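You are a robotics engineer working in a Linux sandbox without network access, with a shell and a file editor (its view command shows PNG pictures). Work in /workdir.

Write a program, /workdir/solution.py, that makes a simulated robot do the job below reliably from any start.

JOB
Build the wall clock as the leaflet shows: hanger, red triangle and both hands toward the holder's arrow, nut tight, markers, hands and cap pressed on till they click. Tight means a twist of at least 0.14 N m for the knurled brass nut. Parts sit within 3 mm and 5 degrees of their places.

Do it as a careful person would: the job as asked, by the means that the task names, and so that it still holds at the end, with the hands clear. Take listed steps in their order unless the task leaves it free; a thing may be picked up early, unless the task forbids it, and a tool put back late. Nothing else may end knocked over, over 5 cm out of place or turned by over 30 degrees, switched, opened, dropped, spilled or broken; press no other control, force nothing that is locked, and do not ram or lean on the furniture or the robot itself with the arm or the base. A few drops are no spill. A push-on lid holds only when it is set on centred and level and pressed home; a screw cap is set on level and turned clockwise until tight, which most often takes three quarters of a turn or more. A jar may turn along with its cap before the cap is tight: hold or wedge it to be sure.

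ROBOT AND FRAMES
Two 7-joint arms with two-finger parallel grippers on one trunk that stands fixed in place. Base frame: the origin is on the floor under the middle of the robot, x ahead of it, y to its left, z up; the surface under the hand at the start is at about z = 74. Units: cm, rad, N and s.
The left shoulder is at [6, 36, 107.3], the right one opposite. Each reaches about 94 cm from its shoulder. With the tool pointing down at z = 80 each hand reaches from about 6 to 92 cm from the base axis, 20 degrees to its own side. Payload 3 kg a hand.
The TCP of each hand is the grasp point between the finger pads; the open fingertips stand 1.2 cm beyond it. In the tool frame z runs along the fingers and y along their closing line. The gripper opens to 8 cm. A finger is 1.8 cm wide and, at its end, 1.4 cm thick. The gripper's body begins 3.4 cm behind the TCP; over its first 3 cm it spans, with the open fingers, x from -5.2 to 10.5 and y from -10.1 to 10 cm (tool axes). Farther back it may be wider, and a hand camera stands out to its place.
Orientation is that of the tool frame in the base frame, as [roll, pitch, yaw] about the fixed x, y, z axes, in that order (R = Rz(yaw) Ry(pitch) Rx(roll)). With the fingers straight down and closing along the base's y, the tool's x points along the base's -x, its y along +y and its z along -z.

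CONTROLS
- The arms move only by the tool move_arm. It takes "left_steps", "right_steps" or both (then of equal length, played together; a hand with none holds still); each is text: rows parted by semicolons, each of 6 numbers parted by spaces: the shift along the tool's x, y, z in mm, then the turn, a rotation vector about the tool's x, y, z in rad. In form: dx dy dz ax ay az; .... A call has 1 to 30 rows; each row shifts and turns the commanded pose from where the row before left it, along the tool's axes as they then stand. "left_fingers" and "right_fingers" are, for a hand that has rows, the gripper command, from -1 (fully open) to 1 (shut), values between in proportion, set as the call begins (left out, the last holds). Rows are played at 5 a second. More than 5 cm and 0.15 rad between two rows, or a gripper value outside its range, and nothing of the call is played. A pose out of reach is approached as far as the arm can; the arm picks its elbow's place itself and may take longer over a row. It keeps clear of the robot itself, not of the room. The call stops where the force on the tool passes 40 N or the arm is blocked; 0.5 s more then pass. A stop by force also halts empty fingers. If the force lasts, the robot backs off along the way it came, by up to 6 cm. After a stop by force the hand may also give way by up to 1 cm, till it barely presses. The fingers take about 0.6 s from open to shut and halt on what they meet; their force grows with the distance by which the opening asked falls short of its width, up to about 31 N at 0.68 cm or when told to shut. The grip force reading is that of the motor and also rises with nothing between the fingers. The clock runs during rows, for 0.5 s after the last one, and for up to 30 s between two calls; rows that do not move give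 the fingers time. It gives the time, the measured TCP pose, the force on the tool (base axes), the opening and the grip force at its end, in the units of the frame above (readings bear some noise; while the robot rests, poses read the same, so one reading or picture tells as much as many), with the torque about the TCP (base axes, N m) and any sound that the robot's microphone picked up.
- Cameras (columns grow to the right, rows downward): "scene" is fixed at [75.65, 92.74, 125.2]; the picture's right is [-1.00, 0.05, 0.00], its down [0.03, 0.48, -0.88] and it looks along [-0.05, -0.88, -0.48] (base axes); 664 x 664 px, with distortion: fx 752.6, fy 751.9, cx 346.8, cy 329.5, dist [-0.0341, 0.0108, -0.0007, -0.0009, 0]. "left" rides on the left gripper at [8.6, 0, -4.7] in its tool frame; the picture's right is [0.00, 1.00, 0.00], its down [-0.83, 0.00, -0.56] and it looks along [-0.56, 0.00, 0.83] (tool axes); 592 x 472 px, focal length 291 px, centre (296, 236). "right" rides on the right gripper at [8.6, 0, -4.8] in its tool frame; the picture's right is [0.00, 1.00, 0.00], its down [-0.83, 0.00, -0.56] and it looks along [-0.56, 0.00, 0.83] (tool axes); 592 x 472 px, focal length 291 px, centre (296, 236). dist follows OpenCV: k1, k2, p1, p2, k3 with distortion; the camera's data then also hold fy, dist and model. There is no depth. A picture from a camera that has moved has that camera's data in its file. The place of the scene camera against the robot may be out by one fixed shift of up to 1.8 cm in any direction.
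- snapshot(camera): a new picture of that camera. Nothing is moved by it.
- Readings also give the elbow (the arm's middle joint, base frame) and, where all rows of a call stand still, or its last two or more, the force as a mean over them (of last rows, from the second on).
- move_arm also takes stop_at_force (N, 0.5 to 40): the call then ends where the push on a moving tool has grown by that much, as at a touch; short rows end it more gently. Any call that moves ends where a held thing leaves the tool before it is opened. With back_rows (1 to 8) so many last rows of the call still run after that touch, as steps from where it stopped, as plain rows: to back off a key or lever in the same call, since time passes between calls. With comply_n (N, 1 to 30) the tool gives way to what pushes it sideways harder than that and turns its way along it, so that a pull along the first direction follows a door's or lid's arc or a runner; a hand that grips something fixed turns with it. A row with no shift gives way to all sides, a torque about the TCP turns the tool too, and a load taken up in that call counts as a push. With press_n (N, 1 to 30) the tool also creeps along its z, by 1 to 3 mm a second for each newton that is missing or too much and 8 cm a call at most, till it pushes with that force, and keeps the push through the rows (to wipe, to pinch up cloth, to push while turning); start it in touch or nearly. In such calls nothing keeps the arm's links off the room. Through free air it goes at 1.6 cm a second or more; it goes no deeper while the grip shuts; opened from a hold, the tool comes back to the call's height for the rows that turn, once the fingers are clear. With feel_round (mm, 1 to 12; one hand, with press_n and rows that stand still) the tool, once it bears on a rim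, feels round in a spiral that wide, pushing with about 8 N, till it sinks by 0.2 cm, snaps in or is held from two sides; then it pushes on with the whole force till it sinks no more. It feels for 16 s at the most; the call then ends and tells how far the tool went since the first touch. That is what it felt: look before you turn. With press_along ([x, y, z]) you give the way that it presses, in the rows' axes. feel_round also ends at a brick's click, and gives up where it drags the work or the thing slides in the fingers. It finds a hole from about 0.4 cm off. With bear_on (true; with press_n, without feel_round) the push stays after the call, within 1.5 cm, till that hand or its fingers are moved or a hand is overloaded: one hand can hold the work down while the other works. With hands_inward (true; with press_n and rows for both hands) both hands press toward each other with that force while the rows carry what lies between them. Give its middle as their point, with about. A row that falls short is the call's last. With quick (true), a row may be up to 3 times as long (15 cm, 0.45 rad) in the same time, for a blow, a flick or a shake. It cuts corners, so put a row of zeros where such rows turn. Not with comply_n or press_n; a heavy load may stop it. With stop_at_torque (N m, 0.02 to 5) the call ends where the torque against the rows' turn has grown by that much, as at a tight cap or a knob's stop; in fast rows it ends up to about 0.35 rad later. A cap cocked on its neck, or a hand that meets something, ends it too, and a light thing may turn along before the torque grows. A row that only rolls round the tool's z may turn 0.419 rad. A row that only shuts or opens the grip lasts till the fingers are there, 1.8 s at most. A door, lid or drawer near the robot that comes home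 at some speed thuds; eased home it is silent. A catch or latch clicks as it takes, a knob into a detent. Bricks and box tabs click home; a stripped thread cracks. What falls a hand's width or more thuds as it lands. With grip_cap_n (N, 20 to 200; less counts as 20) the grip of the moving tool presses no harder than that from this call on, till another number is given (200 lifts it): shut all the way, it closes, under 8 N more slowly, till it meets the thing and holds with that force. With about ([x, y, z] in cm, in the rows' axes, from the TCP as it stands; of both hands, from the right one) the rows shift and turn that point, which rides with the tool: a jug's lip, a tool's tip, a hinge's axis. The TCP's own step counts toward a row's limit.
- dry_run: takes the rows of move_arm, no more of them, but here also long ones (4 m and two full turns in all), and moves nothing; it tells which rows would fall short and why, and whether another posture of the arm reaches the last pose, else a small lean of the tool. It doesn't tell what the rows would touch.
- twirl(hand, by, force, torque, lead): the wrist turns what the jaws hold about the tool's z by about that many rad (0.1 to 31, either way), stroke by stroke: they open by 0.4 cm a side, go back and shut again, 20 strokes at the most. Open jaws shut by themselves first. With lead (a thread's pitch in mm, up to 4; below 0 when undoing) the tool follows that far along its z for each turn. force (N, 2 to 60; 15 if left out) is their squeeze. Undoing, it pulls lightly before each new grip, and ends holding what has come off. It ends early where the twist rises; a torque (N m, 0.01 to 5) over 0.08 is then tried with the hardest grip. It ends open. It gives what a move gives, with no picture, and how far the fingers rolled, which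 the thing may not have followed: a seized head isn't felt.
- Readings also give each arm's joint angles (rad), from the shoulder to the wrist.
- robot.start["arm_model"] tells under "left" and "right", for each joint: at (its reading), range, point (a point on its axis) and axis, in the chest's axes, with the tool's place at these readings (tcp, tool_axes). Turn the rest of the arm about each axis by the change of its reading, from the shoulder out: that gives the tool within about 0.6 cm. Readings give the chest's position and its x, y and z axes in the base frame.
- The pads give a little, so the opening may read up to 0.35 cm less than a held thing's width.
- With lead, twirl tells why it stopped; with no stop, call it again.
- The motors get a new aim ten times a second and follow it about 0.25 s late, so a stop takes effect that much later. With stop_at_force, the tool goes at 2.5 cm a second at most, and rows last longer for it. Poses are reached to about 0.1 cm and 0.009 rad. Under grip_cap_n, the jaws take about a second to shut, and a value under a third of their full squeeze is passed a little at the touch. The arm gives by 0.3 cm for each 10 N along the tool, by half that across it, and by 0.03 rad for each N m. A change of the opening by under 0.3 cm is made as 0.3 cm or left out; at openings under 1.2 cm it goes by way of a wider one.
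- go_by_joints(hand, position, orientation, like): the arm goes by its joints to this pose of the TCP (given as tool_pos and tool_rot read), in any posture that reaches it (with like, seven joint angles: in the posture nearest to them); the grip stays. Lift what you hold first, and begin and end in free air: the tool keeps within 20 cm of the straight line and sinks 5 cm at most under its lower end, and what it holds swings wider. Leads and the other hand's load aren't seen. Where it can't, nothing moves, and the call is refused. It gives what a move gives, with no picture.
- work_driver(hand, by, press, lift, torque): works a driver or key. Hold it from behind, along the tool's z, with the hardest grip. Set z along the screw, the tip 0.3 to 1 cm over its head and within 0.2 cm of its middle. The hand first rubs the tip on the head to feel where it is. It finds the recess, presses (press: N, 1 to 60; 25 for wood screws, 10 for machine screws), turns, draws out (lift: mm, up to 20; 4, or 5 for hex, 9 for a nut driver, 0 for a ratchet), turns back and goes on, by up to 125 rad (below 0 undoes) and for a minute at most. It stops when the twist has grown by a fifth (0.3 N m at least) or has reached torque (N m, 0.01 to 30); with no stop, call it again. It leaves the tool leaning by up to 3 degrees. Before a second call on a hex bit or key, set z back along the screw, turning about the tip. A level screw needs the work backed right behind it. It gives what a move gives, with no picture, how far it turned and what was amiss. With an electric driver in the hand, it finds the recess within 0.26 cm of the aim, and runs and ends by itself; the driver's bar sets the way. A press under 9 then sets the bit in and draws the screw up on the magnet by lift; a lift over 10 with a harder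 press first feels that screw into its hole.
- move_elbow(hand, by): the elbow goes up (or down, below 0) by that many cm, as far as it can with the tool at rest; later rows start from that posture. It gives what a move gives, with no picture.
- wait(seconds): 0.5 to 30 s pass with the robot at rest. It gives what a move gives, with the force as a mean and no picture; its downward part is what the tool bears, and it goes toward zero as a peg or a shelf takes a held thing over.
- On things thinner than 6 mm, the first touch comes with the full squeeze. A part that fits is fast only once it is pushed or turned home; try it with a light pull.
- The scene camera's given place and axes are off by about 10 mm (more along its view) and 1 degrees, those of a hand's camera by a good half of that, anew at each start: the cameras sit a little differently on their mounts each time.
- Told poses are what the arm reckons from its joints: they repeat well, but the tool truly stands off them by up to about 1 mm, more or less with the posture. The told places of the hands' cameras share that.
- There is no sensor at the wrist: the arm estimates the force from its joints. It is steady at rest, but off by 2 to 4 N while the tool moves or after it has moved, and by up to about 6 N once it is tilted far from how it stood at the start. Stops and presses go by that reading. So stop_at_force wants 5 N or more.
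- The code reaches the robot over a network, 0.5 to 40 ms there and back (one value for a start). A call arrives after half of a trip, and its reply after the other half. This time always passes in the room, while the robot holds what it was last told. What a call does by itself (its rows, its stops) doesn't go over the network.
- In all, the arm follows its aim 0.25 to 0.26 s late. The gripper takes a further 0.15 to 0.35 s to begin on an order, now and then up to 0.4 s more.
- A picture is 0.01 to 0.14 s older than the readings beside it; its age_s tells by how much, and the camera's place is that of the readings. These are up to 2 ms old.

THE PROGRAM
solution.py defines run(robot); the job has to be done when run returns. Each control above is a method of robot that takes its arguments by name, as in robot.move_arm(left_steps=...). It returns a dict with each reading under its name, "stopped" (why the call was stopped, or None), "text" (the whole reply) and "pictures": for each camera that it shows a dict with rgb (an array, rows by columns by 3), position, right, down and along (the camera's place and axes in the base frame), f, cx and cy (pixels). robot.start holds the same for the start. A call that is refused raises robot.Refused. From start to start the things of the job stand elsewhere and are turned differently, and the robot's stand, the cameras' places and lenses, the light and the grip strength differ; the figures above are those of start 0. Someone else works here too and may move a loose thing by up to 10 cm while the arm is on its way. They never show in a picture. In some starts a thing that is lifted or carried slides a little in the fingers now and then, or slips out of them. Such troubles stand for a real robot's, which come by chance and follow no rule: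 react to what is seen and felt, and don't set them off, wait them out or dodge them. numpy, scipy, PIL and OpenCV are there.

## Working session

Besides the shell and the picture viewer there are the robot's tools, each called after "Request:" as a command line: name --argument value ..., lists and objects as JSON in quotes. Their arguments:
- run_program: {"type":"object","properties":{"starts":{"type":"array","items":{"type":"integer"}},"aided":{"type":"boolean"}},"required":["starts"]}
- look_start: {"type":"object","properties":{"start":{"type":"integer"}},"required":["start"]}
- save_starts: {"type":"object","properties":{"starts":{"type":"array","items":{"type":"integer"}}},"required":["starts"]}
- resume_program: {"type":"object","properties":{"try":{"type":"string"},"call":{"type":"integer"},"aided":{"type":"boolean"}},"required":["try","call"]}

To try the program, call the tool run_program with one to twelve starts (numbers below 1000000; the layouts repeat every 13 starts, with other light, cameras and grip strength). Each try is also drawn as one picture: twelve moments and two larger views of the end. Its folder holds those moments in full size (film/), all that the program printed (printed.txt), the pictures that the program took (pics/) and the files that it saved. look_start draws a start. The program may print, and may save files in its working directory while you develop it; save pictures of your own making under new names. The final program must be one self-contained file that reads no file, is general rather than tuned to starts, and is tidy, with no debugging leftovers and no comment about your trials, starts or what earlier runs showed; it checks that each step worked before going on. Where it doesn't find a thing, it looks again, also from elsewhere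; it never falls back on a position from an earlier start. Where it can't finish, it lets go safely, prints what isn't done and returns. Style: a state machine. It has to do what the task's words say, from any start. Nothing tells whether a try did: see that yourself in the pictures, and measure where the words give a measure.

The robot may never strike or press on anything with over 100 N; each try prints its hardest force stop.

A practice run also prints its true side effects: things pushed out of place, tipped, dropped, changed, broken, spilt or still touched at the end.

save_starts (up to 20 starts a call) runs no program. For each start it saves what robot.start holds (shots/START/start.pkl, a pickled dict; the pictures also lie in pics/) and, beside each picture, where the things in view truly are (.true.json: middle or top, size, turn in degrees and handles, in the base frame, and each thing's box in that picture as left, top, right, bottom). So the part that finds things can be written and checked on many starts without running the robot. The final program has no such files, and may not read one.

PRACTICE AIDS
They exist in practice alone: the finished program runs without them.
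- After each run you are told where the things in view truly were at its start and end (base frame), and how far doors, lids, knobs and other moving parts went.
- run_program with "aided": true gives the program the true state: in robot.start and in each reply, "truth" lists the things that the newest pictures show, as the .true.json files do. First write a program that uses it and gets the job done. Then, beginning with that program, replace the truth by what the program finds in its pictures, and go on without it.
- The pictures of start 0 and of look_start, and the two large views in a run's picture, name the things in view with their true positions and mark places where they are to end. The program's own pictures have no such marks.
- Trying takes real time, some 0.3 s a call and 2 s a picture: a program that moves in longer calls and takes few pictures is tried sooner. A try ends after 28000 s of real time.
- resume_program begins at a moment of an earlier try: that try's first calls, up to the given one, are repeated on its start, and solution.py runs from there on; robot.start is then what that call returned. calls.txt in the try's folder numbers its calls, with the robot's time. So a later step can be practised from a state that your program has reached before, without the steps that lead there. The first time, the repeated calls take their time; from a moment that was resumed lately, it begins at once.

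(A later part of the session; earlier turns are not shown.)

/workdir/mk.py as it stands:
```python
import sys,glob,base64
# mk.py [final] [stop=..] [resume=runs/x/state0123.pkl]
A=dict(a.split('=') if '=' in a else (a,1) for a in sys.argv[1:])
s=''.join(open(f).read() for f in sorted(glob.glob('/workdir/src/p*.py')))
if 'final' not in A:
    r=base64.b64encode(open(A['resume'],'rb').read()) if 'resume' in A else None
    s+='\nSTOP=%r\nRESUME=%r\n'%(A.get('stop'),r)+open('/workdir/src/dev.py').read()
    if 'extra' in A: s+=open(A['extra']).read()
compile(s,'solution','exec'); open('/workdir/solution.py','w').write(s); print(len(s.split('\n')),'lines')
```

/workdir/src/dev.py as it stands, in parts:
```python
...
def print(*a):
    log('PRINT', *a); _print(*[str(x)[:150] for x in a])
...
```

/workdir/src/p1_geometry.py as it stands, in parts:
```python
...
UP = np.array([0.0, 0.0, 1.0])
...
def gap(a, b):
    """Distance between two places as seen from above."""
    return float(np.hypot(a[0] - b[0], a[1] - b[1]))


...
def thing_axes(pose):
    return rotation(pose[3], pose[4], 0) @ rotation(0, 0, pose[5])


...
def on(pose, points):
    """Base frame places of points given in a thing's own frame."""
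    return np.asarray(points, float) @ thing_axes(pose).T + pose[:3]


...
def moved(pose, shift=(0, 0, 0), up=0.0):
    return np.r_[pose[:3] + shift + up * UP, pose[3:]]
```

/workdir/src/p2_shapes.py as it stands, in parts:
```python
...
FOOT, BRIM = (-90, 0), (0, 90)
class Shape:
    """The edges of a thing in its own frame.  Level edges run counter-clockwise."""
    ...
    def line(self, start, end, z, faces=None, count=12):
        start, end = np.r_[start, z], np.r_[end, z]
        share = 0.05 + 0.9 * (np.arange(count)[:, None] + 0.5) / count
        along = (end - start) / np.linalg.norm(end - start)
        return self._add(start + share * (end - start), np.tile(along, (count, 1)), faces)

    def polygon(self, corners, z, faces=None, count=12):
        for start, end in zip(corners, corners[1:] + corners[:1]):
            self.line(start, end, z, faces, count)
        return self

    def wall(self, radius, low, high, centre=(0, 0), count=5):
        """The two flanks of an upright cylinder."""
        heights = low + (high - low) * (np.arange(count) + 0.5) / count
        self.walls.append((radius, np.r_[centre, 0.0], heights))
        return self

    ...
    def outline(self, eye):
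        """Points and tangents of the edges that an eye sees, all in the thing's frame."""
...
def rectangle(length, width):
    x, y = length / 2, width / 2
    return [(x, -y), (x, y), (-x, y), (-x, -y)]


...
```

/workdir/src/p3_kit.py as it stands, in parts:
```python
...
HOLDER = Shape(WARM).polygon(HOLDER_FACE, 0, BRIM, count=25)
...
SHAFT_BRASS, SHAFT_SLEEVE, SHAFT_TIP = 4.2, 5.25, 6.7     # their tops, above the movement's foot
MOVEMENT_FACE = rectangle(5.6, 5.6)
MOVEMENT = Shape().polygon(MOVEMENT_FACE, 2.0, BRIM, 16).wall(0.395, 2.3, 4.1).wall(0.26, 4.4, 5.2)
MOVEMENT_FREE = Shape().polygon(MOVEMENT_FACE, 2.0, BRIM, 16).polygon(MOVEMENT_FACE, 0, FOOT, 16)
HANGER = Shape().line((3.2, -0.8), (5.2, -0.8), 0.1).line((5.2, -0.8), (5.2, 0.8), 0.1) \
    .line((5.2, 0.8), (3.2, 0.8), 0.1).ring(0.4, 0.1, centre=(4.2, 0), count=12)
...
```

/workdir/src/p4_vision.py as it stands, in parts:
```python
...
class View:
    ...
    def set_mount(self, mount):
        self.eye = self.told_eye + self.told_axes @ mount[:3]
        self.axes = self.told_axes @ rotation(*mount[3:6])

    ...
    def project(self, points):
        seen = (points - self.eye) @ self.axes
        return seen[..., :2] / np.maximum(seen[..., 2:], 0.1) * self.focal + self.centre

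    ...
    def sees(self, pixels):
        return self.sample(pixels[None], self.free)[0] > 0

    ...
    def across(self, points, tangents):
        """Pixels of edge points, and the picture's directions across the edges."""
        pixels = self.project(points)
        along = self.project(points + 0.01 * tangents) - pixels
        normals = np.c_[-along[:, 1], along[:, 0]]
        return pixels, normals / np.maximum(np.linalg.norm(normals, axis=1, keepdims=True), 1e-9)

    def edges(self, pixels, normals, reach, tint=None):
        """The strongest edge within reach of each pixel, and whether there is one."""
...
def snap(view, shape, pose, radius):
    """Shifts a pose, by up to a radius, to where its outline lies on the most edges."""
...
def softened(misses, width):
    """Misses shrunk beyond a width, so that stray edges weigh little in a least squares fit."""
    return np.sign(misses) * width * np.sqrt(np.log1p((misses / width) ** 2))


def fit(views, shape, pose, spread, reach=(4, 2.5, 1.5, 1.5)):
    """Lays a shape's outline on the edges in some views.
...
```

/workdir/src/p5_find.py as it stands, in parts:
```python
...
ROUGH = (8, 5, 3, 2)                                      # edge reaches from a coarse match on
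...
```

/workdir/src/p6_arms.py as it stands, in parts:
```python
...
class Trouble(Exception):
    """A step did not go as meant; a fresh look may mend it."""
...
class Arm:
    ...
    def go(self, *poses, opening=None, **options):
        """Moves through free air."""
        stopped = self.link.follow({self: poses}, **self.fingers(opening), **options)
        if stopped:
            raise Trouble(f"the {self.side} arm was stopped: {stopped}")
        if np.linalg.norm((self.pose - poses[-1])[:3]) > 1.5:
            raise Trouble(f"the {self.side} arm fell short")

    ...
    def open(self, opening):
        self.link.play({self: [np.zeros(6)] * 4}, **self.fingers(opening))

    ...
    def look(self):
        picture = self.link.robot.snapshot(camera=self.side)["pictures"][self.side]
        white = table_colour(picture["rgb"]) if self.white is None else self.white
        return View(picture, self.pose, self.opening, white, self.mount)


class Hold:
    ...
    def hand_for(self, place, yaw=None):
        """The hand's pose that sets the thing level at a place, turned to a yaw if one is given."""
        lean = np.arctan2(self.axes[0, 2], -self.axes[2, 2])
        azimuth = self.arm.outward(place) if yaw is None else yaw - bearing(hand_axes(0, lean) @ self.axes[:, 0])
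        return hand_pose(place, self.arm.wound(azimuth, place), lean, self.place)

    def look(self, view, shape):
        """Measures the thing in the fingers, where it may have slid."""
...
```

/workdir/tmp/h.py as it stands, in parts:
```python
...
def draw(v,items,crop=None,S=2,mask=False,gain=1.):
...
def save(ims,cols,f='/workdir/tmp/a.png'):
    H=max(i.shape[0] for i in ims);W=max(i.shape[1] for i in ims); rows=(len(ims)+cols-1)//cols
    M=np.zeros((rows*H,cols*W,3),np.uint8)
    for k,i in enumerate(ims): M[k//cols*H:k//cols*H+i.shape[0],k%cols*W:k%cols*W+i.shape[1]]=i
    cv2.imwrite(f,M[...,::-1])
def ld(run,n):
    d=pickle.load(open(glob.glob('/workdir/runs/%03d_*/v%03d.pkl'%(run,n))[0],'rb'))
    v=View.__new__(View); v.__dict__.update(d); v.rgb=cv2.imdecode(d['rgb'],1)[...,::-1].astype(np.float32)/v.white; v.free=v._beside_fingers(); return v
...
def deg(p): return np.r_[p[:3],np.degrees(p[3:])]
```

View /workdir/tmp/a.png

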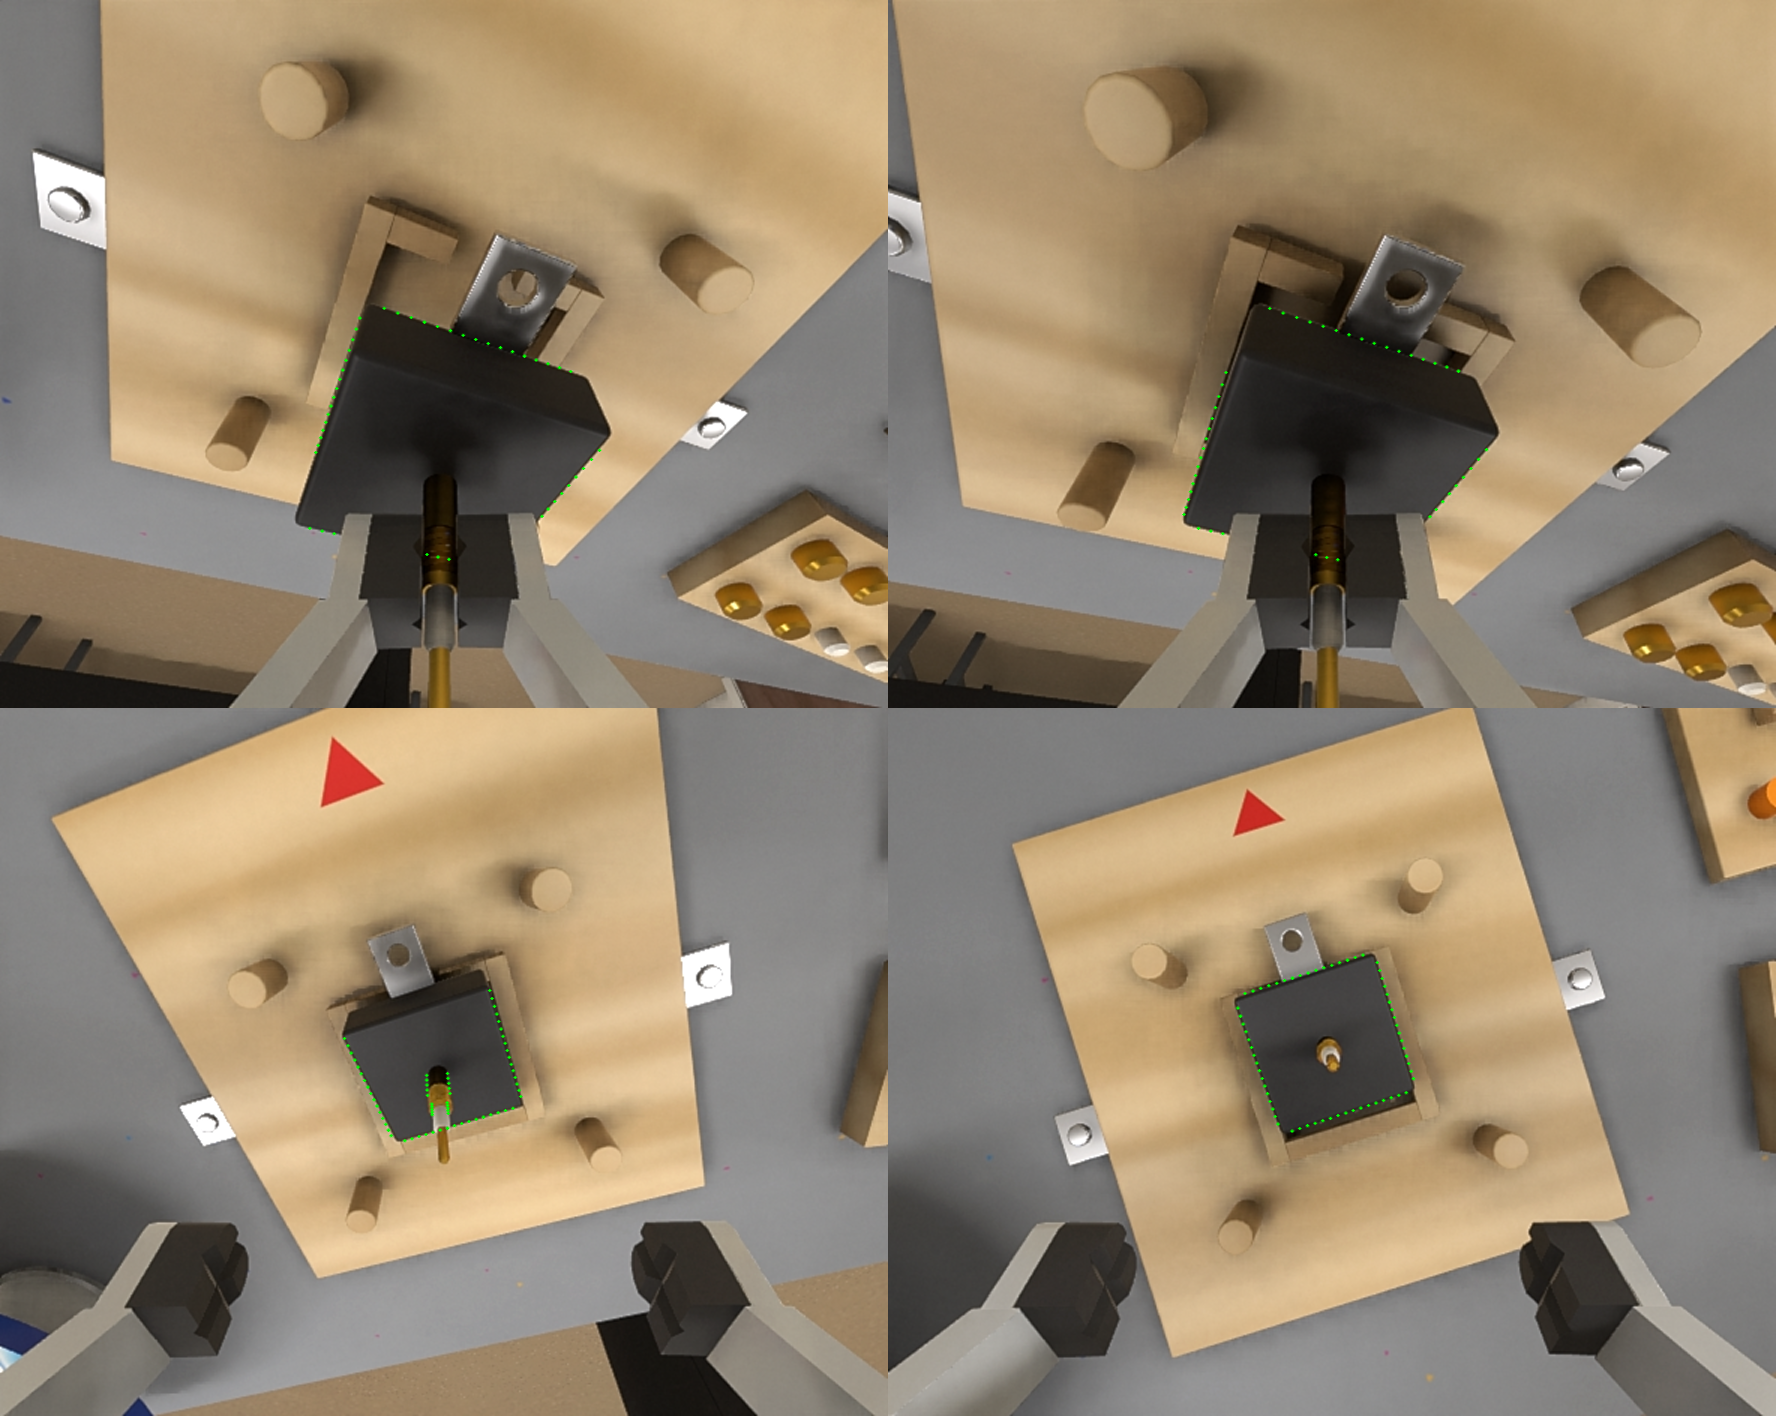

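```bash
cd /workdir && cat >> tmp/h.py <<'EOF'
def pfit(views,make,par,pose,spread,pspread,reach=(3,2,1.5,1.5),frozen=False):
    """fit shape parameters as well"""
    par=np.array(par,float); pose=np.array(pose,float); sp=np.r_[spread,pspread]; lo=sp>0; x0=np.r_[pose,par]; x=x0.copy()
    for r in reach:
        S=[]; sh=make(*x[6:])
        for v in views:
            axes=thing_axes(x[:6]); eye=(v.eye-x[:3])@axes
            pts,tan=sh.outline(eye); px,n=v.across(on(x[:6],pts),tan@axes.T); ok=v.sees(px)
            e,f=v.edges(px,n,r,sh.tint); S.append((v,eye,ok&f,e,n,len(pts)))
        def res(c):
            x[lo]=x0[lo]+c*sp[lo]; sh=make(*x[6:]); o=[]
            for v,eye,ok,e,n,L in S:
                pts,_=sh.outline(eye)
                o.append(((v.project(on(x[:6],pts))-e)*n).sum(1)[ok] if len(pts)==L else np.zeros(ok.sum()))
            return np.r_[softened(np.concatenate(o),0.7),c]
        R=least_squares(res,(x-x0)[lo]/sp[lo]); m=res(R.x)
    return x[:6],x[6:],np.sqrt((m**2).mean()),len(m)
EOF
cat > tmp/t6.py <<'EOF'
exec(open('/workdir/tmp/h.py').read())
V={n:ld(20,n) for n in range(2,31)}
mk=lambda a,b,h,a2,b2: Shape().polygon(rectangle(a,b),h,BRIM,16).polygon(rectangle(a2,b2),0,FOOT,16)
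p,q,e,n=pfit([V[k] for k in (23,24,25,26)],mk,[5.6,5.6,2,5.6,5.6],[79.93,39.19,74.0,0,0,1.19],(.3,.3,0.02,0,0,.1),(.3,.3,.3,.3,.3))
print(deg(p),q,e,n)
mount=lambda v: None
# pocket
print(V[27].eye,V[27].told_eye)
import io
for arm,ks,m,h in (('l',range(2,12),[0.06,0.18,0.86,0.06,0.2,0.05],[74.29,15.04,74.88,0,0,.003]),('r',range(13,22),[-0.18,0.03,0.28,0.13,0.25,0.15],[74.21,14.92,74.78,0,0,0])):
    vs=[V[k] for k in ks]
    mk=lambda a,b,o1,o2: Shape().line((a/2,1.5),(a/2,b/2),0,count=5).line((a/2,-b/2),(a/2,-1.5),0,count=5).line((a/2,b/2),(-a/2,b/2),0).line((-a/2,b/2),(-a/2,-b/2),0).line((-a/2,-b/2),(a/2,-b/2),0).polygon(rectangle(o1,o2),0,BRIM)
    m=np.r_[m[:3],np.radians(m[3:])]
    for v in vs: v.set_mount(m)
    p,q,e,n=pfit(vs,mk,[5.78,5.78,7.4,7.4],np.array(h)+[-1.25,0,.72,0,0,0],(.3,.3,.2,0,0,.1),(.3,.3,.3,.3))
    print(arm,deg(p-h),q,e,n)
    if arm=='l': save([draw(v,[(mk(*q),p)],crop=(p,75),S=3) for v in vs[:8]],4)
EOF
python tmp/t6.py
```

```text
[79.963 39.326 74.007  0.     0.    68.212] [5.583 5.575 1.983 5.344 5.494] 0.23844772504872336 263
[80.367 18.023 87.452] [80.93 18.31 88.06]
l [-1.241 -0.012  0.826  0.     0.    -0.019] [5.772 5.782 7.377 7.389] 0.21775566695729884 809
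r [-1.248 -0.002  0.796  0.     0.    -0.023] [5.764 5.772 7.394 7.394] 0.2261603214965927 700
```

View /workdir/tmp/a.png

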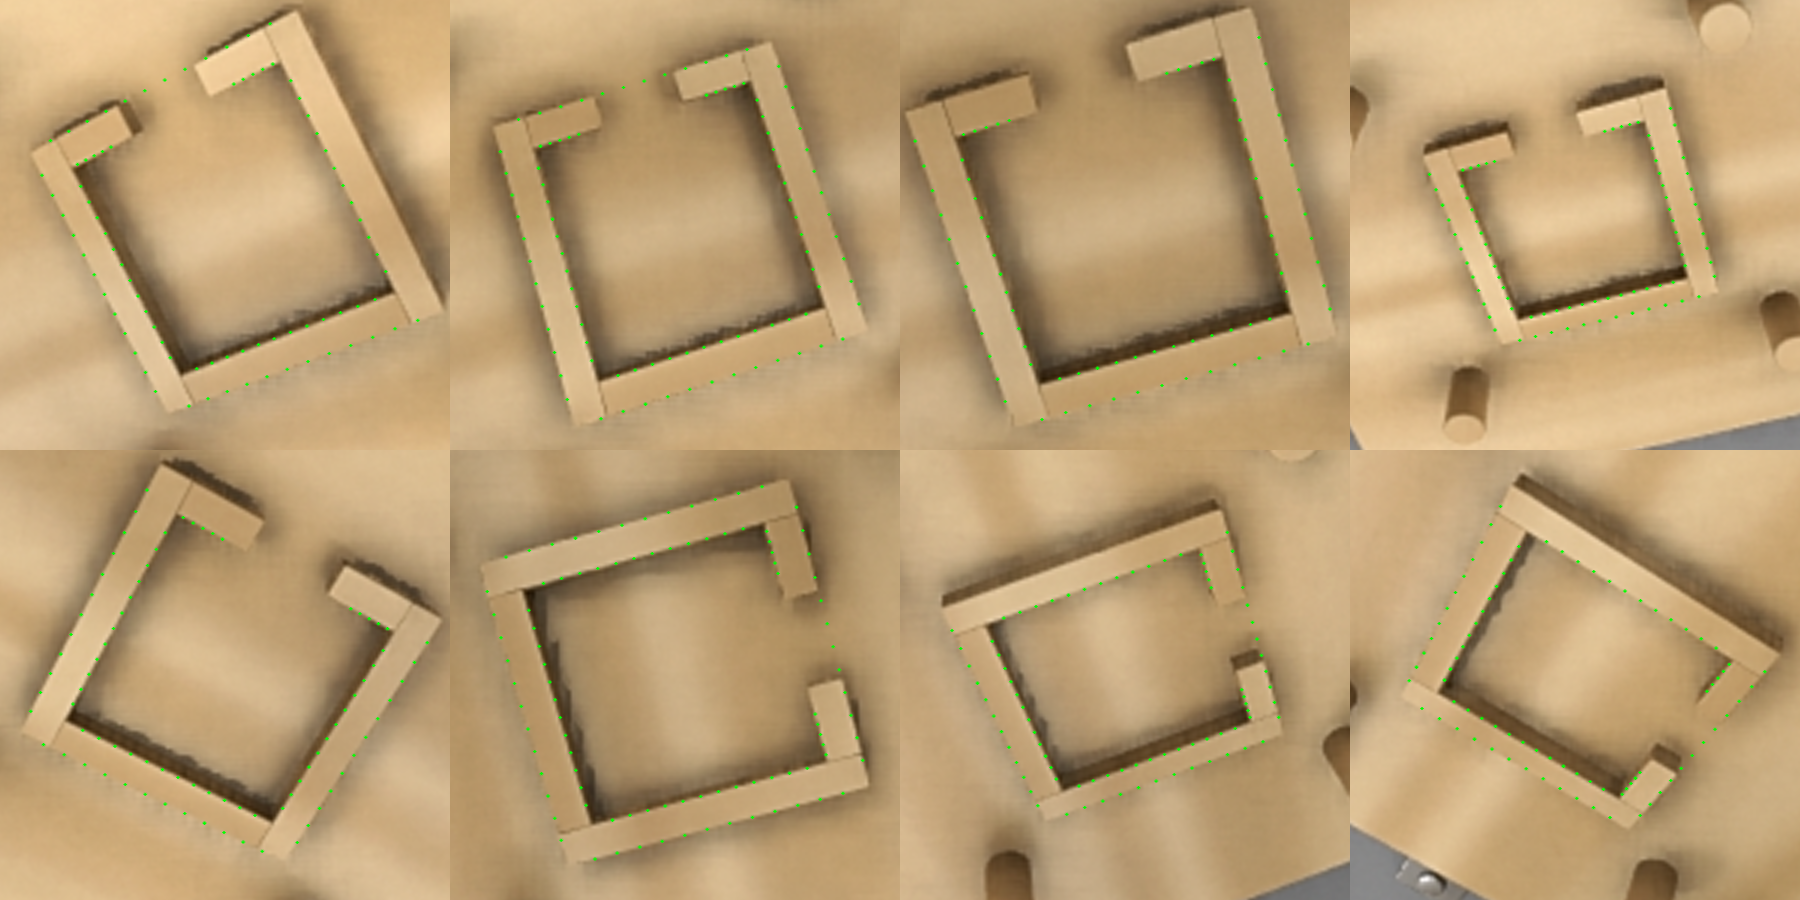

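```bash
cd /workdir && cat > tmp/t6.py <<'EOF'
exec(open('/workdir/tmp/h.py').read())
V={n:ld(20,n) for n in range(23,31)}
mk=lambda a,h,z0: Shape().polygon(rectangle(a,a),h,BRIM,16).polygon(rectangle(a,a),z0,FOOT,16)
for ks in ((23,24,25,26),(24,25,26),(25,26)):
  p,q,e,n=pfit([V[k] for k in ks],mk,[5.6,2,0],[79.93,39.19,74.0,0,0,1.19],(.3,.3,0.0,0,0,.1),(.3,.3,.3))
  print(deg(p),q,e,n)
for k in (27,28):
  p2,q2,e,n=pfit([V[k]],mk,q,np.r_[V[k].hand[:3]-[0,0,4.4],0,0,0],(.3,.3,.3,0.1,0.1,.1),(0,0,0),(5,3,2,1.5))
  print(deg(V[k].hand),deg(p2),e,n)
save([draw(V[k],[],crop=(moved(p,up=1),r),S=S,gain=1.8) for k,r,S in ((24,75,6),(25,75,6),(26,112,4))]+[draw(V[27],[],crop=(np.array([73,15,80.]),112),S=4,gain=1.8)],2)
EOF
python tmp/t6.py
```

```text
[79.973 39.327 74.     0.     0.    68.22 ] [5.549 2.011 0.339] 0.22066530857990246 259
[79.97  39.325 74.     0.     0.    68.225] [5.549 2.009 0.325] 0.24094827110814163 195
[79.97  39.27  74.     0.     0.    68.219] [5.561 1.944 0.189] 0.20637889528547676 131
[72.96  15.07  83.28  21.887  0.286  0.034] [73.049 15.145 78.928 -0.138 -0.328  0.515] 0.3277811142037785 52
[73.2   15.02  81.04  21.887 -1.031  0.091] [73.202 15.052 76.679 -1.645  0.879  1.463] 0.47547512219888916 53
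```

View /workdir/tmp/a.png

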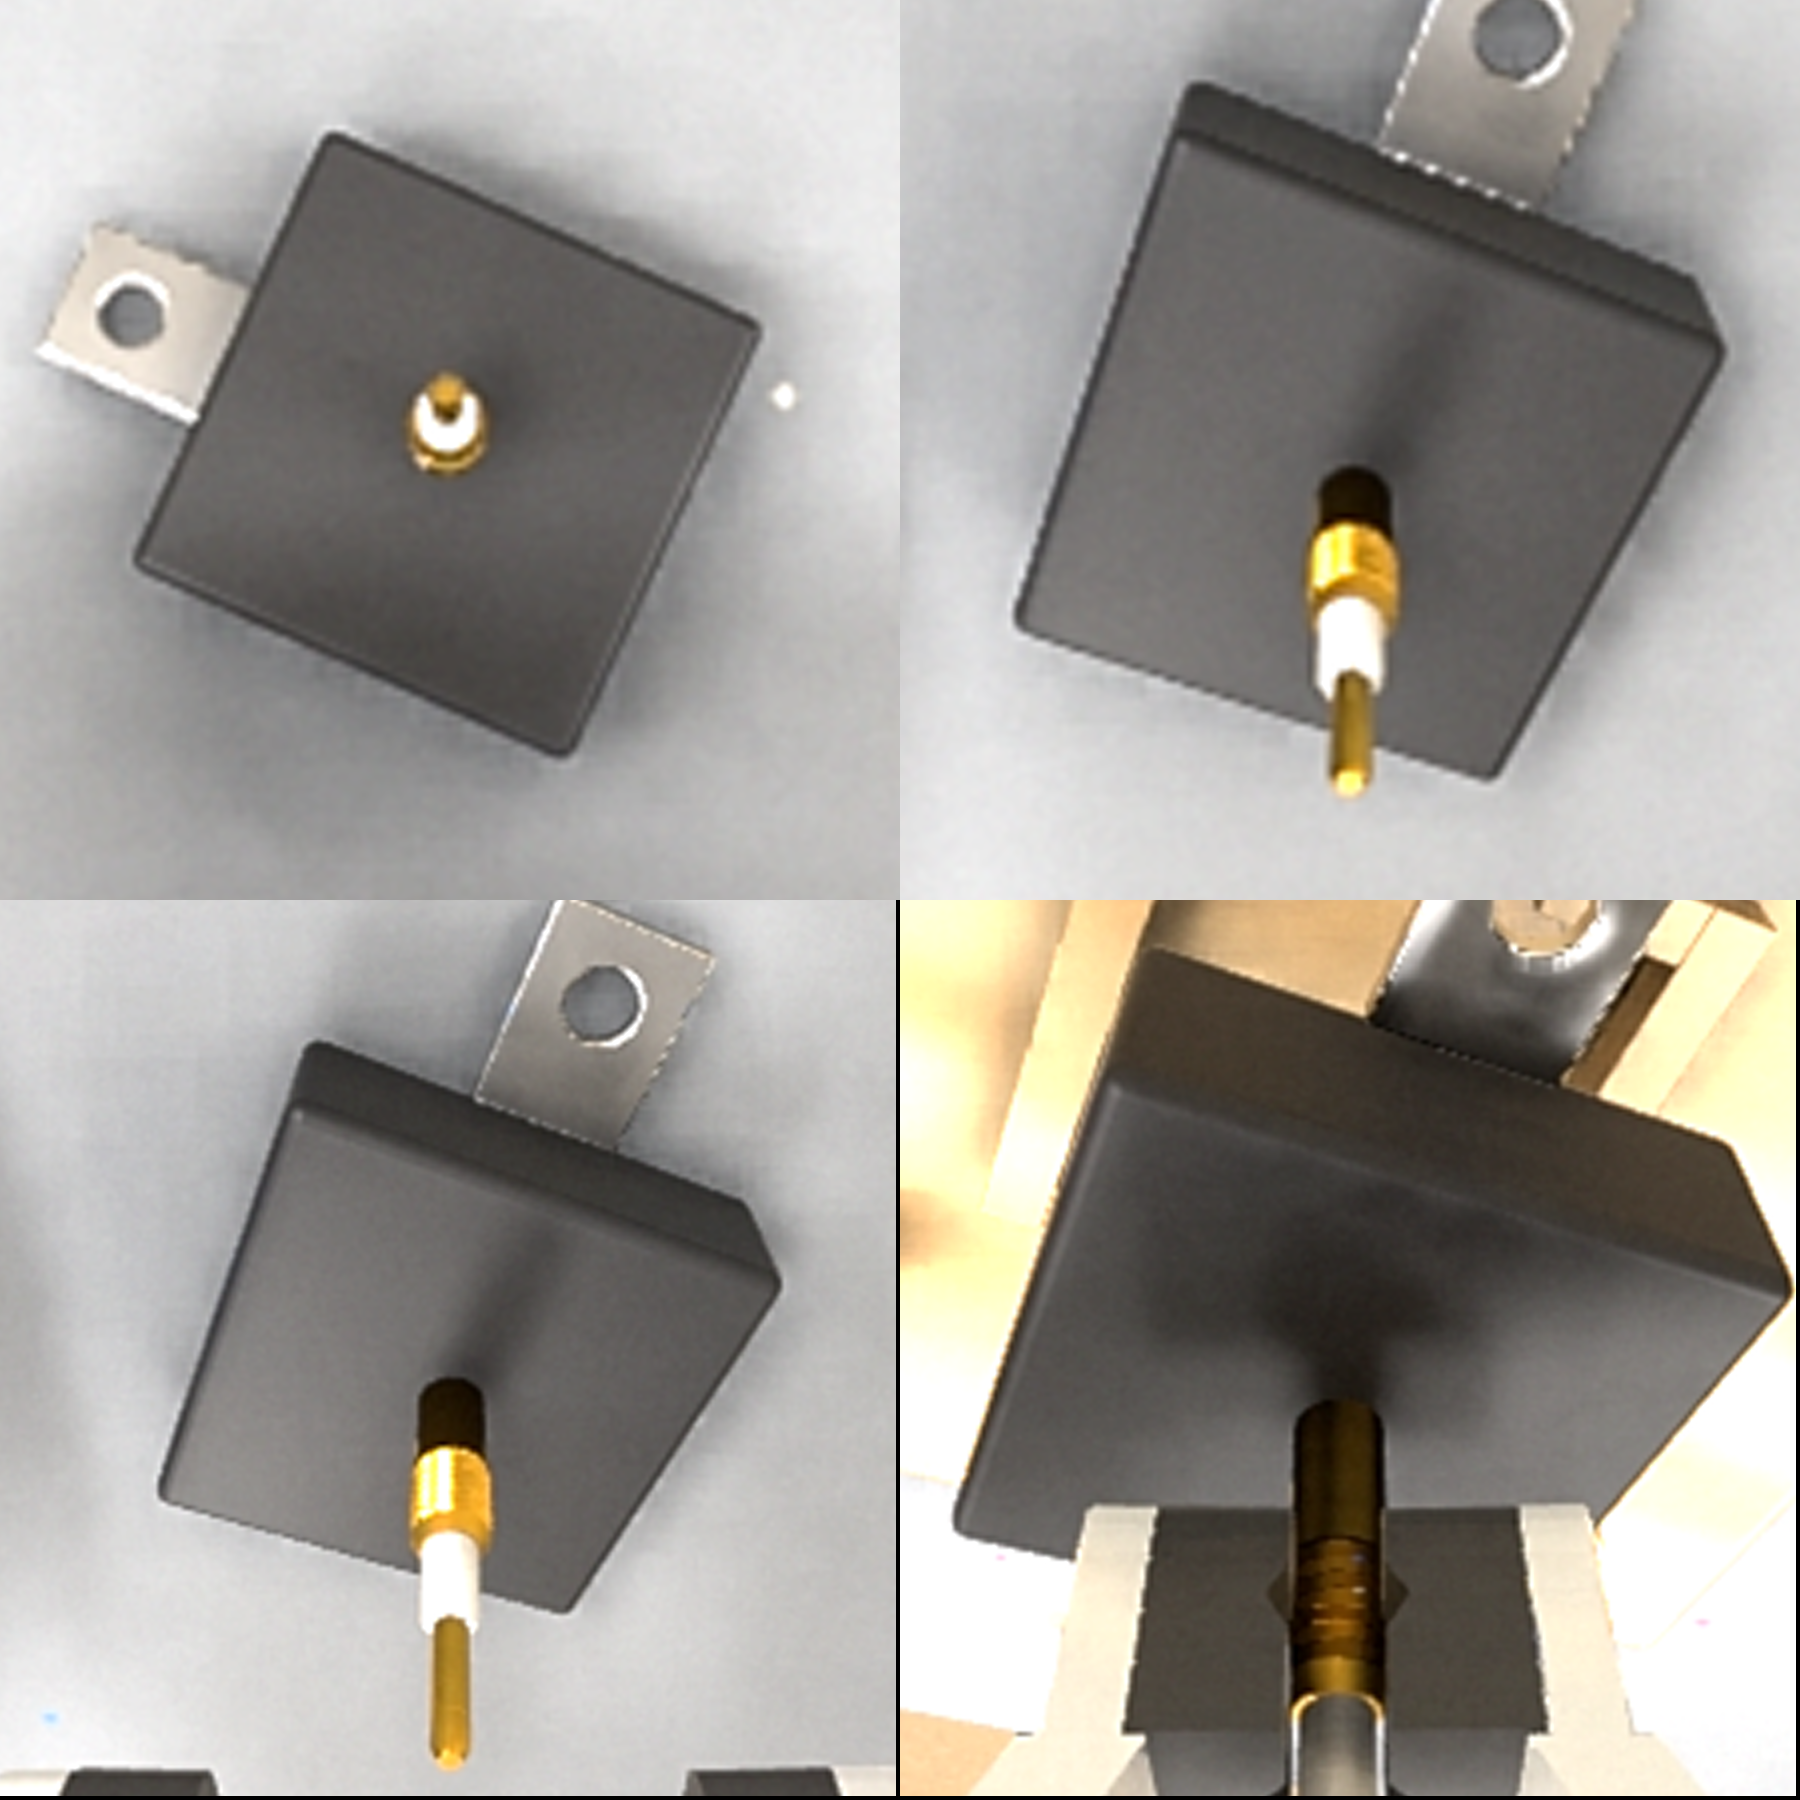

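```bash
cd /workdir && python - <<'EOF'
import re
def sub(f,a,b,n=1):
    s=open(f).read(); assert a in s,(f,a); open(f,'w').write(s.replace(a,b) if n==0 else s.replace(a,b,n))
open('tmp/ed.py','w').write('''def sub(f,a,b,n=1):
    import glob
    f=glob.glob('/workdir/src/'+f+'*.py')[0]
    s=open(f).read(); assert a in s,(f,a); open(f,'w').write(s.replace(a,b) if n==0 else s.replace(a,b,n))
def between(f,a,b,new):
    import glob
    f=glob.glob('/workdir/src/'+f+'*.py')[0]
    s=open(f).read(); i=s.index(a); j=s.index(b,i+1) if b else len(s); open(f,'w').write(s[:i]+new+s[j:])
''')
exec(open('tmp/ed.py').read())
between('p3','MOVEMENT_FACE =','HANGER =','''MOVEMENT_FACE = rectangle(5.57, 5.57)
MOVEMENT = Shape().polygon(MOVEMENT_FACE, 1.92, BRIM, 16).wall(0.395, 2.3, 4.1).wall(0.26, 4.4, 5.2)
MOVEMENT_FREE = Shape().polygon(MOVEMENT_FACE, 1.92, BRIM, 16).polygon(MOVEMENT_FACE, 0.17, FOOT, 16)
''')
EOF
cat > tmp/t6.py <<'EOF'
exec(open('/workdir/tmp/h.py').read())
V={n:ld(20,n) for n in range(23,31)}
for ks in ((24,),(25,),(26,),(25,26)):
  p,s=fit([V[k] for k in ks],MOVEMENT_FREE,np.array([79.93,39.19,74.0,0,0,1.19]),(.3,.3,0.0,0,0,.1)); print(deg(p),s)
for k in (27,28):
  for sp in ((.1,.1,0,0,0,.05),(.3,.3,.3,.1,.1,.1)):
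    p,s=fit([V[k]],MOVEMENT_FREE,np.r_[V[k].hand[:3]-[0,0,4.39],0,0,0],sp); print(deg(V[k].hand),deg(p),s)
for k in (27,28,29,30):
  for sp in ((.3,.3,0.1,0.003,0.003,.01),(.3,.3,0.3,0.03,0.03,.03)):
    p,s=fit([V[k]],HOLDER,np.array([74.29,15.04,74.88,0,0,.003]),sp); print(deg(p),s)
EOF
python tmp/t6.py
```

```text
[79.972 39.335 74.     0.     0.    68.24 ] 1.0
[79.96  39.263 74.     0.     0.    68.216] 0.984375
[79.977 39.251 74.     0.     0.    68.221] 0.953125
[79.971 39.256 74.     0.     0.    68.219] 0.96875
[72.96  15.07  83.28  21.887  0.286  0.034] [73.001 15.125 78.89   0.     0.     0.34 ] 0.851063829787234
[72.96  15.07  83.28  21.887  0.286  0.034] [73.041 15.14  78.942 -0.124 -0.302  0.512] 0.9148936170212766
[73.2   15.02  81.04  21.887 -1.031  0.091] [73.193 15.133 76.65   0.     0.     0.266] 0.5957446808510638
[73.2   15.02  81.04  21.887 -1.031  0.091] [73.209 15.059 76.698 -1.268  0.499  1.428] 0.8723404255319149
[74.271 15.025 74.877  0.005 -0.061 -0.175] 0.9215686274509803
[74.274 15.015 74.881  0.075 -0.102 -0.188] 0.9215686274509803
[74.288 15.006 74.903 -0.005 -0.068  0.157] 0.9583333333333334
[74.246 15.021 74.899 -0.099 -0.114  0.135] 0.9583333333333334
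[74.288 15.01  74.885 -0.009 -0.063  0.168] 1.0
[74.283 15.011 74.888 -0.024 -0.107  0.163] 1.0
[74.322 15.065 74.899 -0.022 -0.059  0.204] 1.0
[74.315 15.067 74.899 -0.051 -0.11   0.202] 1.0
```

```bash
cd /workdir && python - <<'EOF'
exec(open('tmp/ed.py').read())
between('p6','        expected = self.pose\n        start = snap','        if support > 0.4:','''        expected = self.pose
        pose, support = fit([view], shape, expected, (0.08, 0.08, 0, 0, 0, 0.05), (3, 2, 1.5))
        if support < 0.5 or gap(pose, expected) > 0.15:
            pose, support = fit([view], shape, snap(view, shape, expected, 0.7), (0.3, 0.3, 0.3, 0.15, 0.15, 0.15), ROUGH)
''')
between('p8','        for height in (1.6, 1.0):','        idle = arm.load\n','''        view = arm.look()
        if not (hold.firm and hold.look(view, MOVEMENT_FREE)):
            raise Trouble("the movement has slipped")
        holder, _ = fit([view], HOLDER, arm.holder, (0.1, 0.1, 0.1, 0, 0, 0))
        seat = moved(seat, holder[:3] - arm.holder[:3])
        arm.go(hold.hand_for(seat[:3] + 1.2 * UP, seat[5]), step=1, rest=2)
''')
EOF
python mk.py resume=runs/020_start0/state0044.pkl
```

```text
1490 lines
```

Request:
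resume_program --try "020_start0" --call 44 --aided true

```text
start 0: the program ran to its end; ended at 198 s after 82 calls; force stops 1, the hardest at 40 N; side effects: none; picture: runs/021_start0/film.png
truly, at the start (base frame, cm): clock movement middle [80.4, 40.3, 77.4], turned -22.0 degrees; red rubber spacer middle [83.4, -7.6, 75.8], turned -92.0 degrees; blue resin dial middle [63.3, 42.1, 80.5], turned -84.0 degrees; steel washer middle [83.3, -13.6, 75.7], turned -92.0 degrees; knurled brass nut middle [83.1, -19.6, 75.2], turned -92.0 degrees; large gold marker middle [64.7, -4.8, 75.6], turned -100.0 degrees; large gold marker middle [63.9, -9.0, 75.6], turned -100.0 degrees; large gold marker middle [69.0, -5.6, 75.6], turned -100.0 degrees; large gold marker middle [68.2, -9.8, 75.6], turned -100.0 degrees; small white marker middle [63.1, -13.1, 75.6], turned -100.0 degrees; small white marker middle [62.4, -17.2, 75.6], turned -100.0 degrees; small white marker middle [61.6, -21.4, 75.6], turned -100.0 degrees; small white marker middle [60.9, -25.5, 75.6], turned -100.0 degrees; small white marker middle [67.5, -13.9, 75.6], turned -100.0 degrees; small white marker middle [66.7, -18.0, 75.6], turned -100.0 degrees; small white marker middle [65.9, -22.2, 75.6], turned -100.0 degrees
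truly, at the end (base frame, cm): clock movement middle [74.3, 15.1, 78.3], turned -90.0 degrees; blue resin dial middle [73.1, 15.2, 77.8], turned -88.0 degrees; steel washer middle [83.3, -13.6, 75.7], turned -92.0 degrees; knurled brass nut middle [83.1, -19.6, 75.2], turned -92.0 degrees; large gold marker middle [64.7, -4.8, 75.6], turned -100.0 degrees; large gold marker middle [63.9, -9.0, 75.6], turned -100.0 degrees; large gold marker middle [69.0, -5.6, 75.6], turned -100.0 degrees; large gold marker middle [68.2, -9.8, 75.6], turned -100.0 degrees; small white marker middle [63.1, -13.1, 75.6], turned -100.0 degrees; small white marker middle [62.4, -17.2, 75.6], turned -100.0 degrees; small white marker middle [61.6, -21.4, 75.6], turned -100.0 degrees; small white marker middle [60.9, -25.5, 75.6], turned -100.0 degrees; small white marker middle [67.5, -13.9, 75.6], turned -100.0 degrees; small white marker middle [66.7, -18.0, 75.6], turned -100.0 degrees; small white marker middle [65.9, -22.2, 75.6], turned -100.0 degrees; small white marker middle [65.2, -26.3, 75.6], turned -100.0 degrees
dial: the hands were stopped: stopped in row 5 (right hand): the force on the tool passed its limit at 40 N (the readings are from after the stop); th
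not done: dial, washer, nut, tightening the nut, gold marker at 12 o'clock, gold marker at 9 o'clock, gold marker at 6 o'clock, gold marker at 3 o'clo
```

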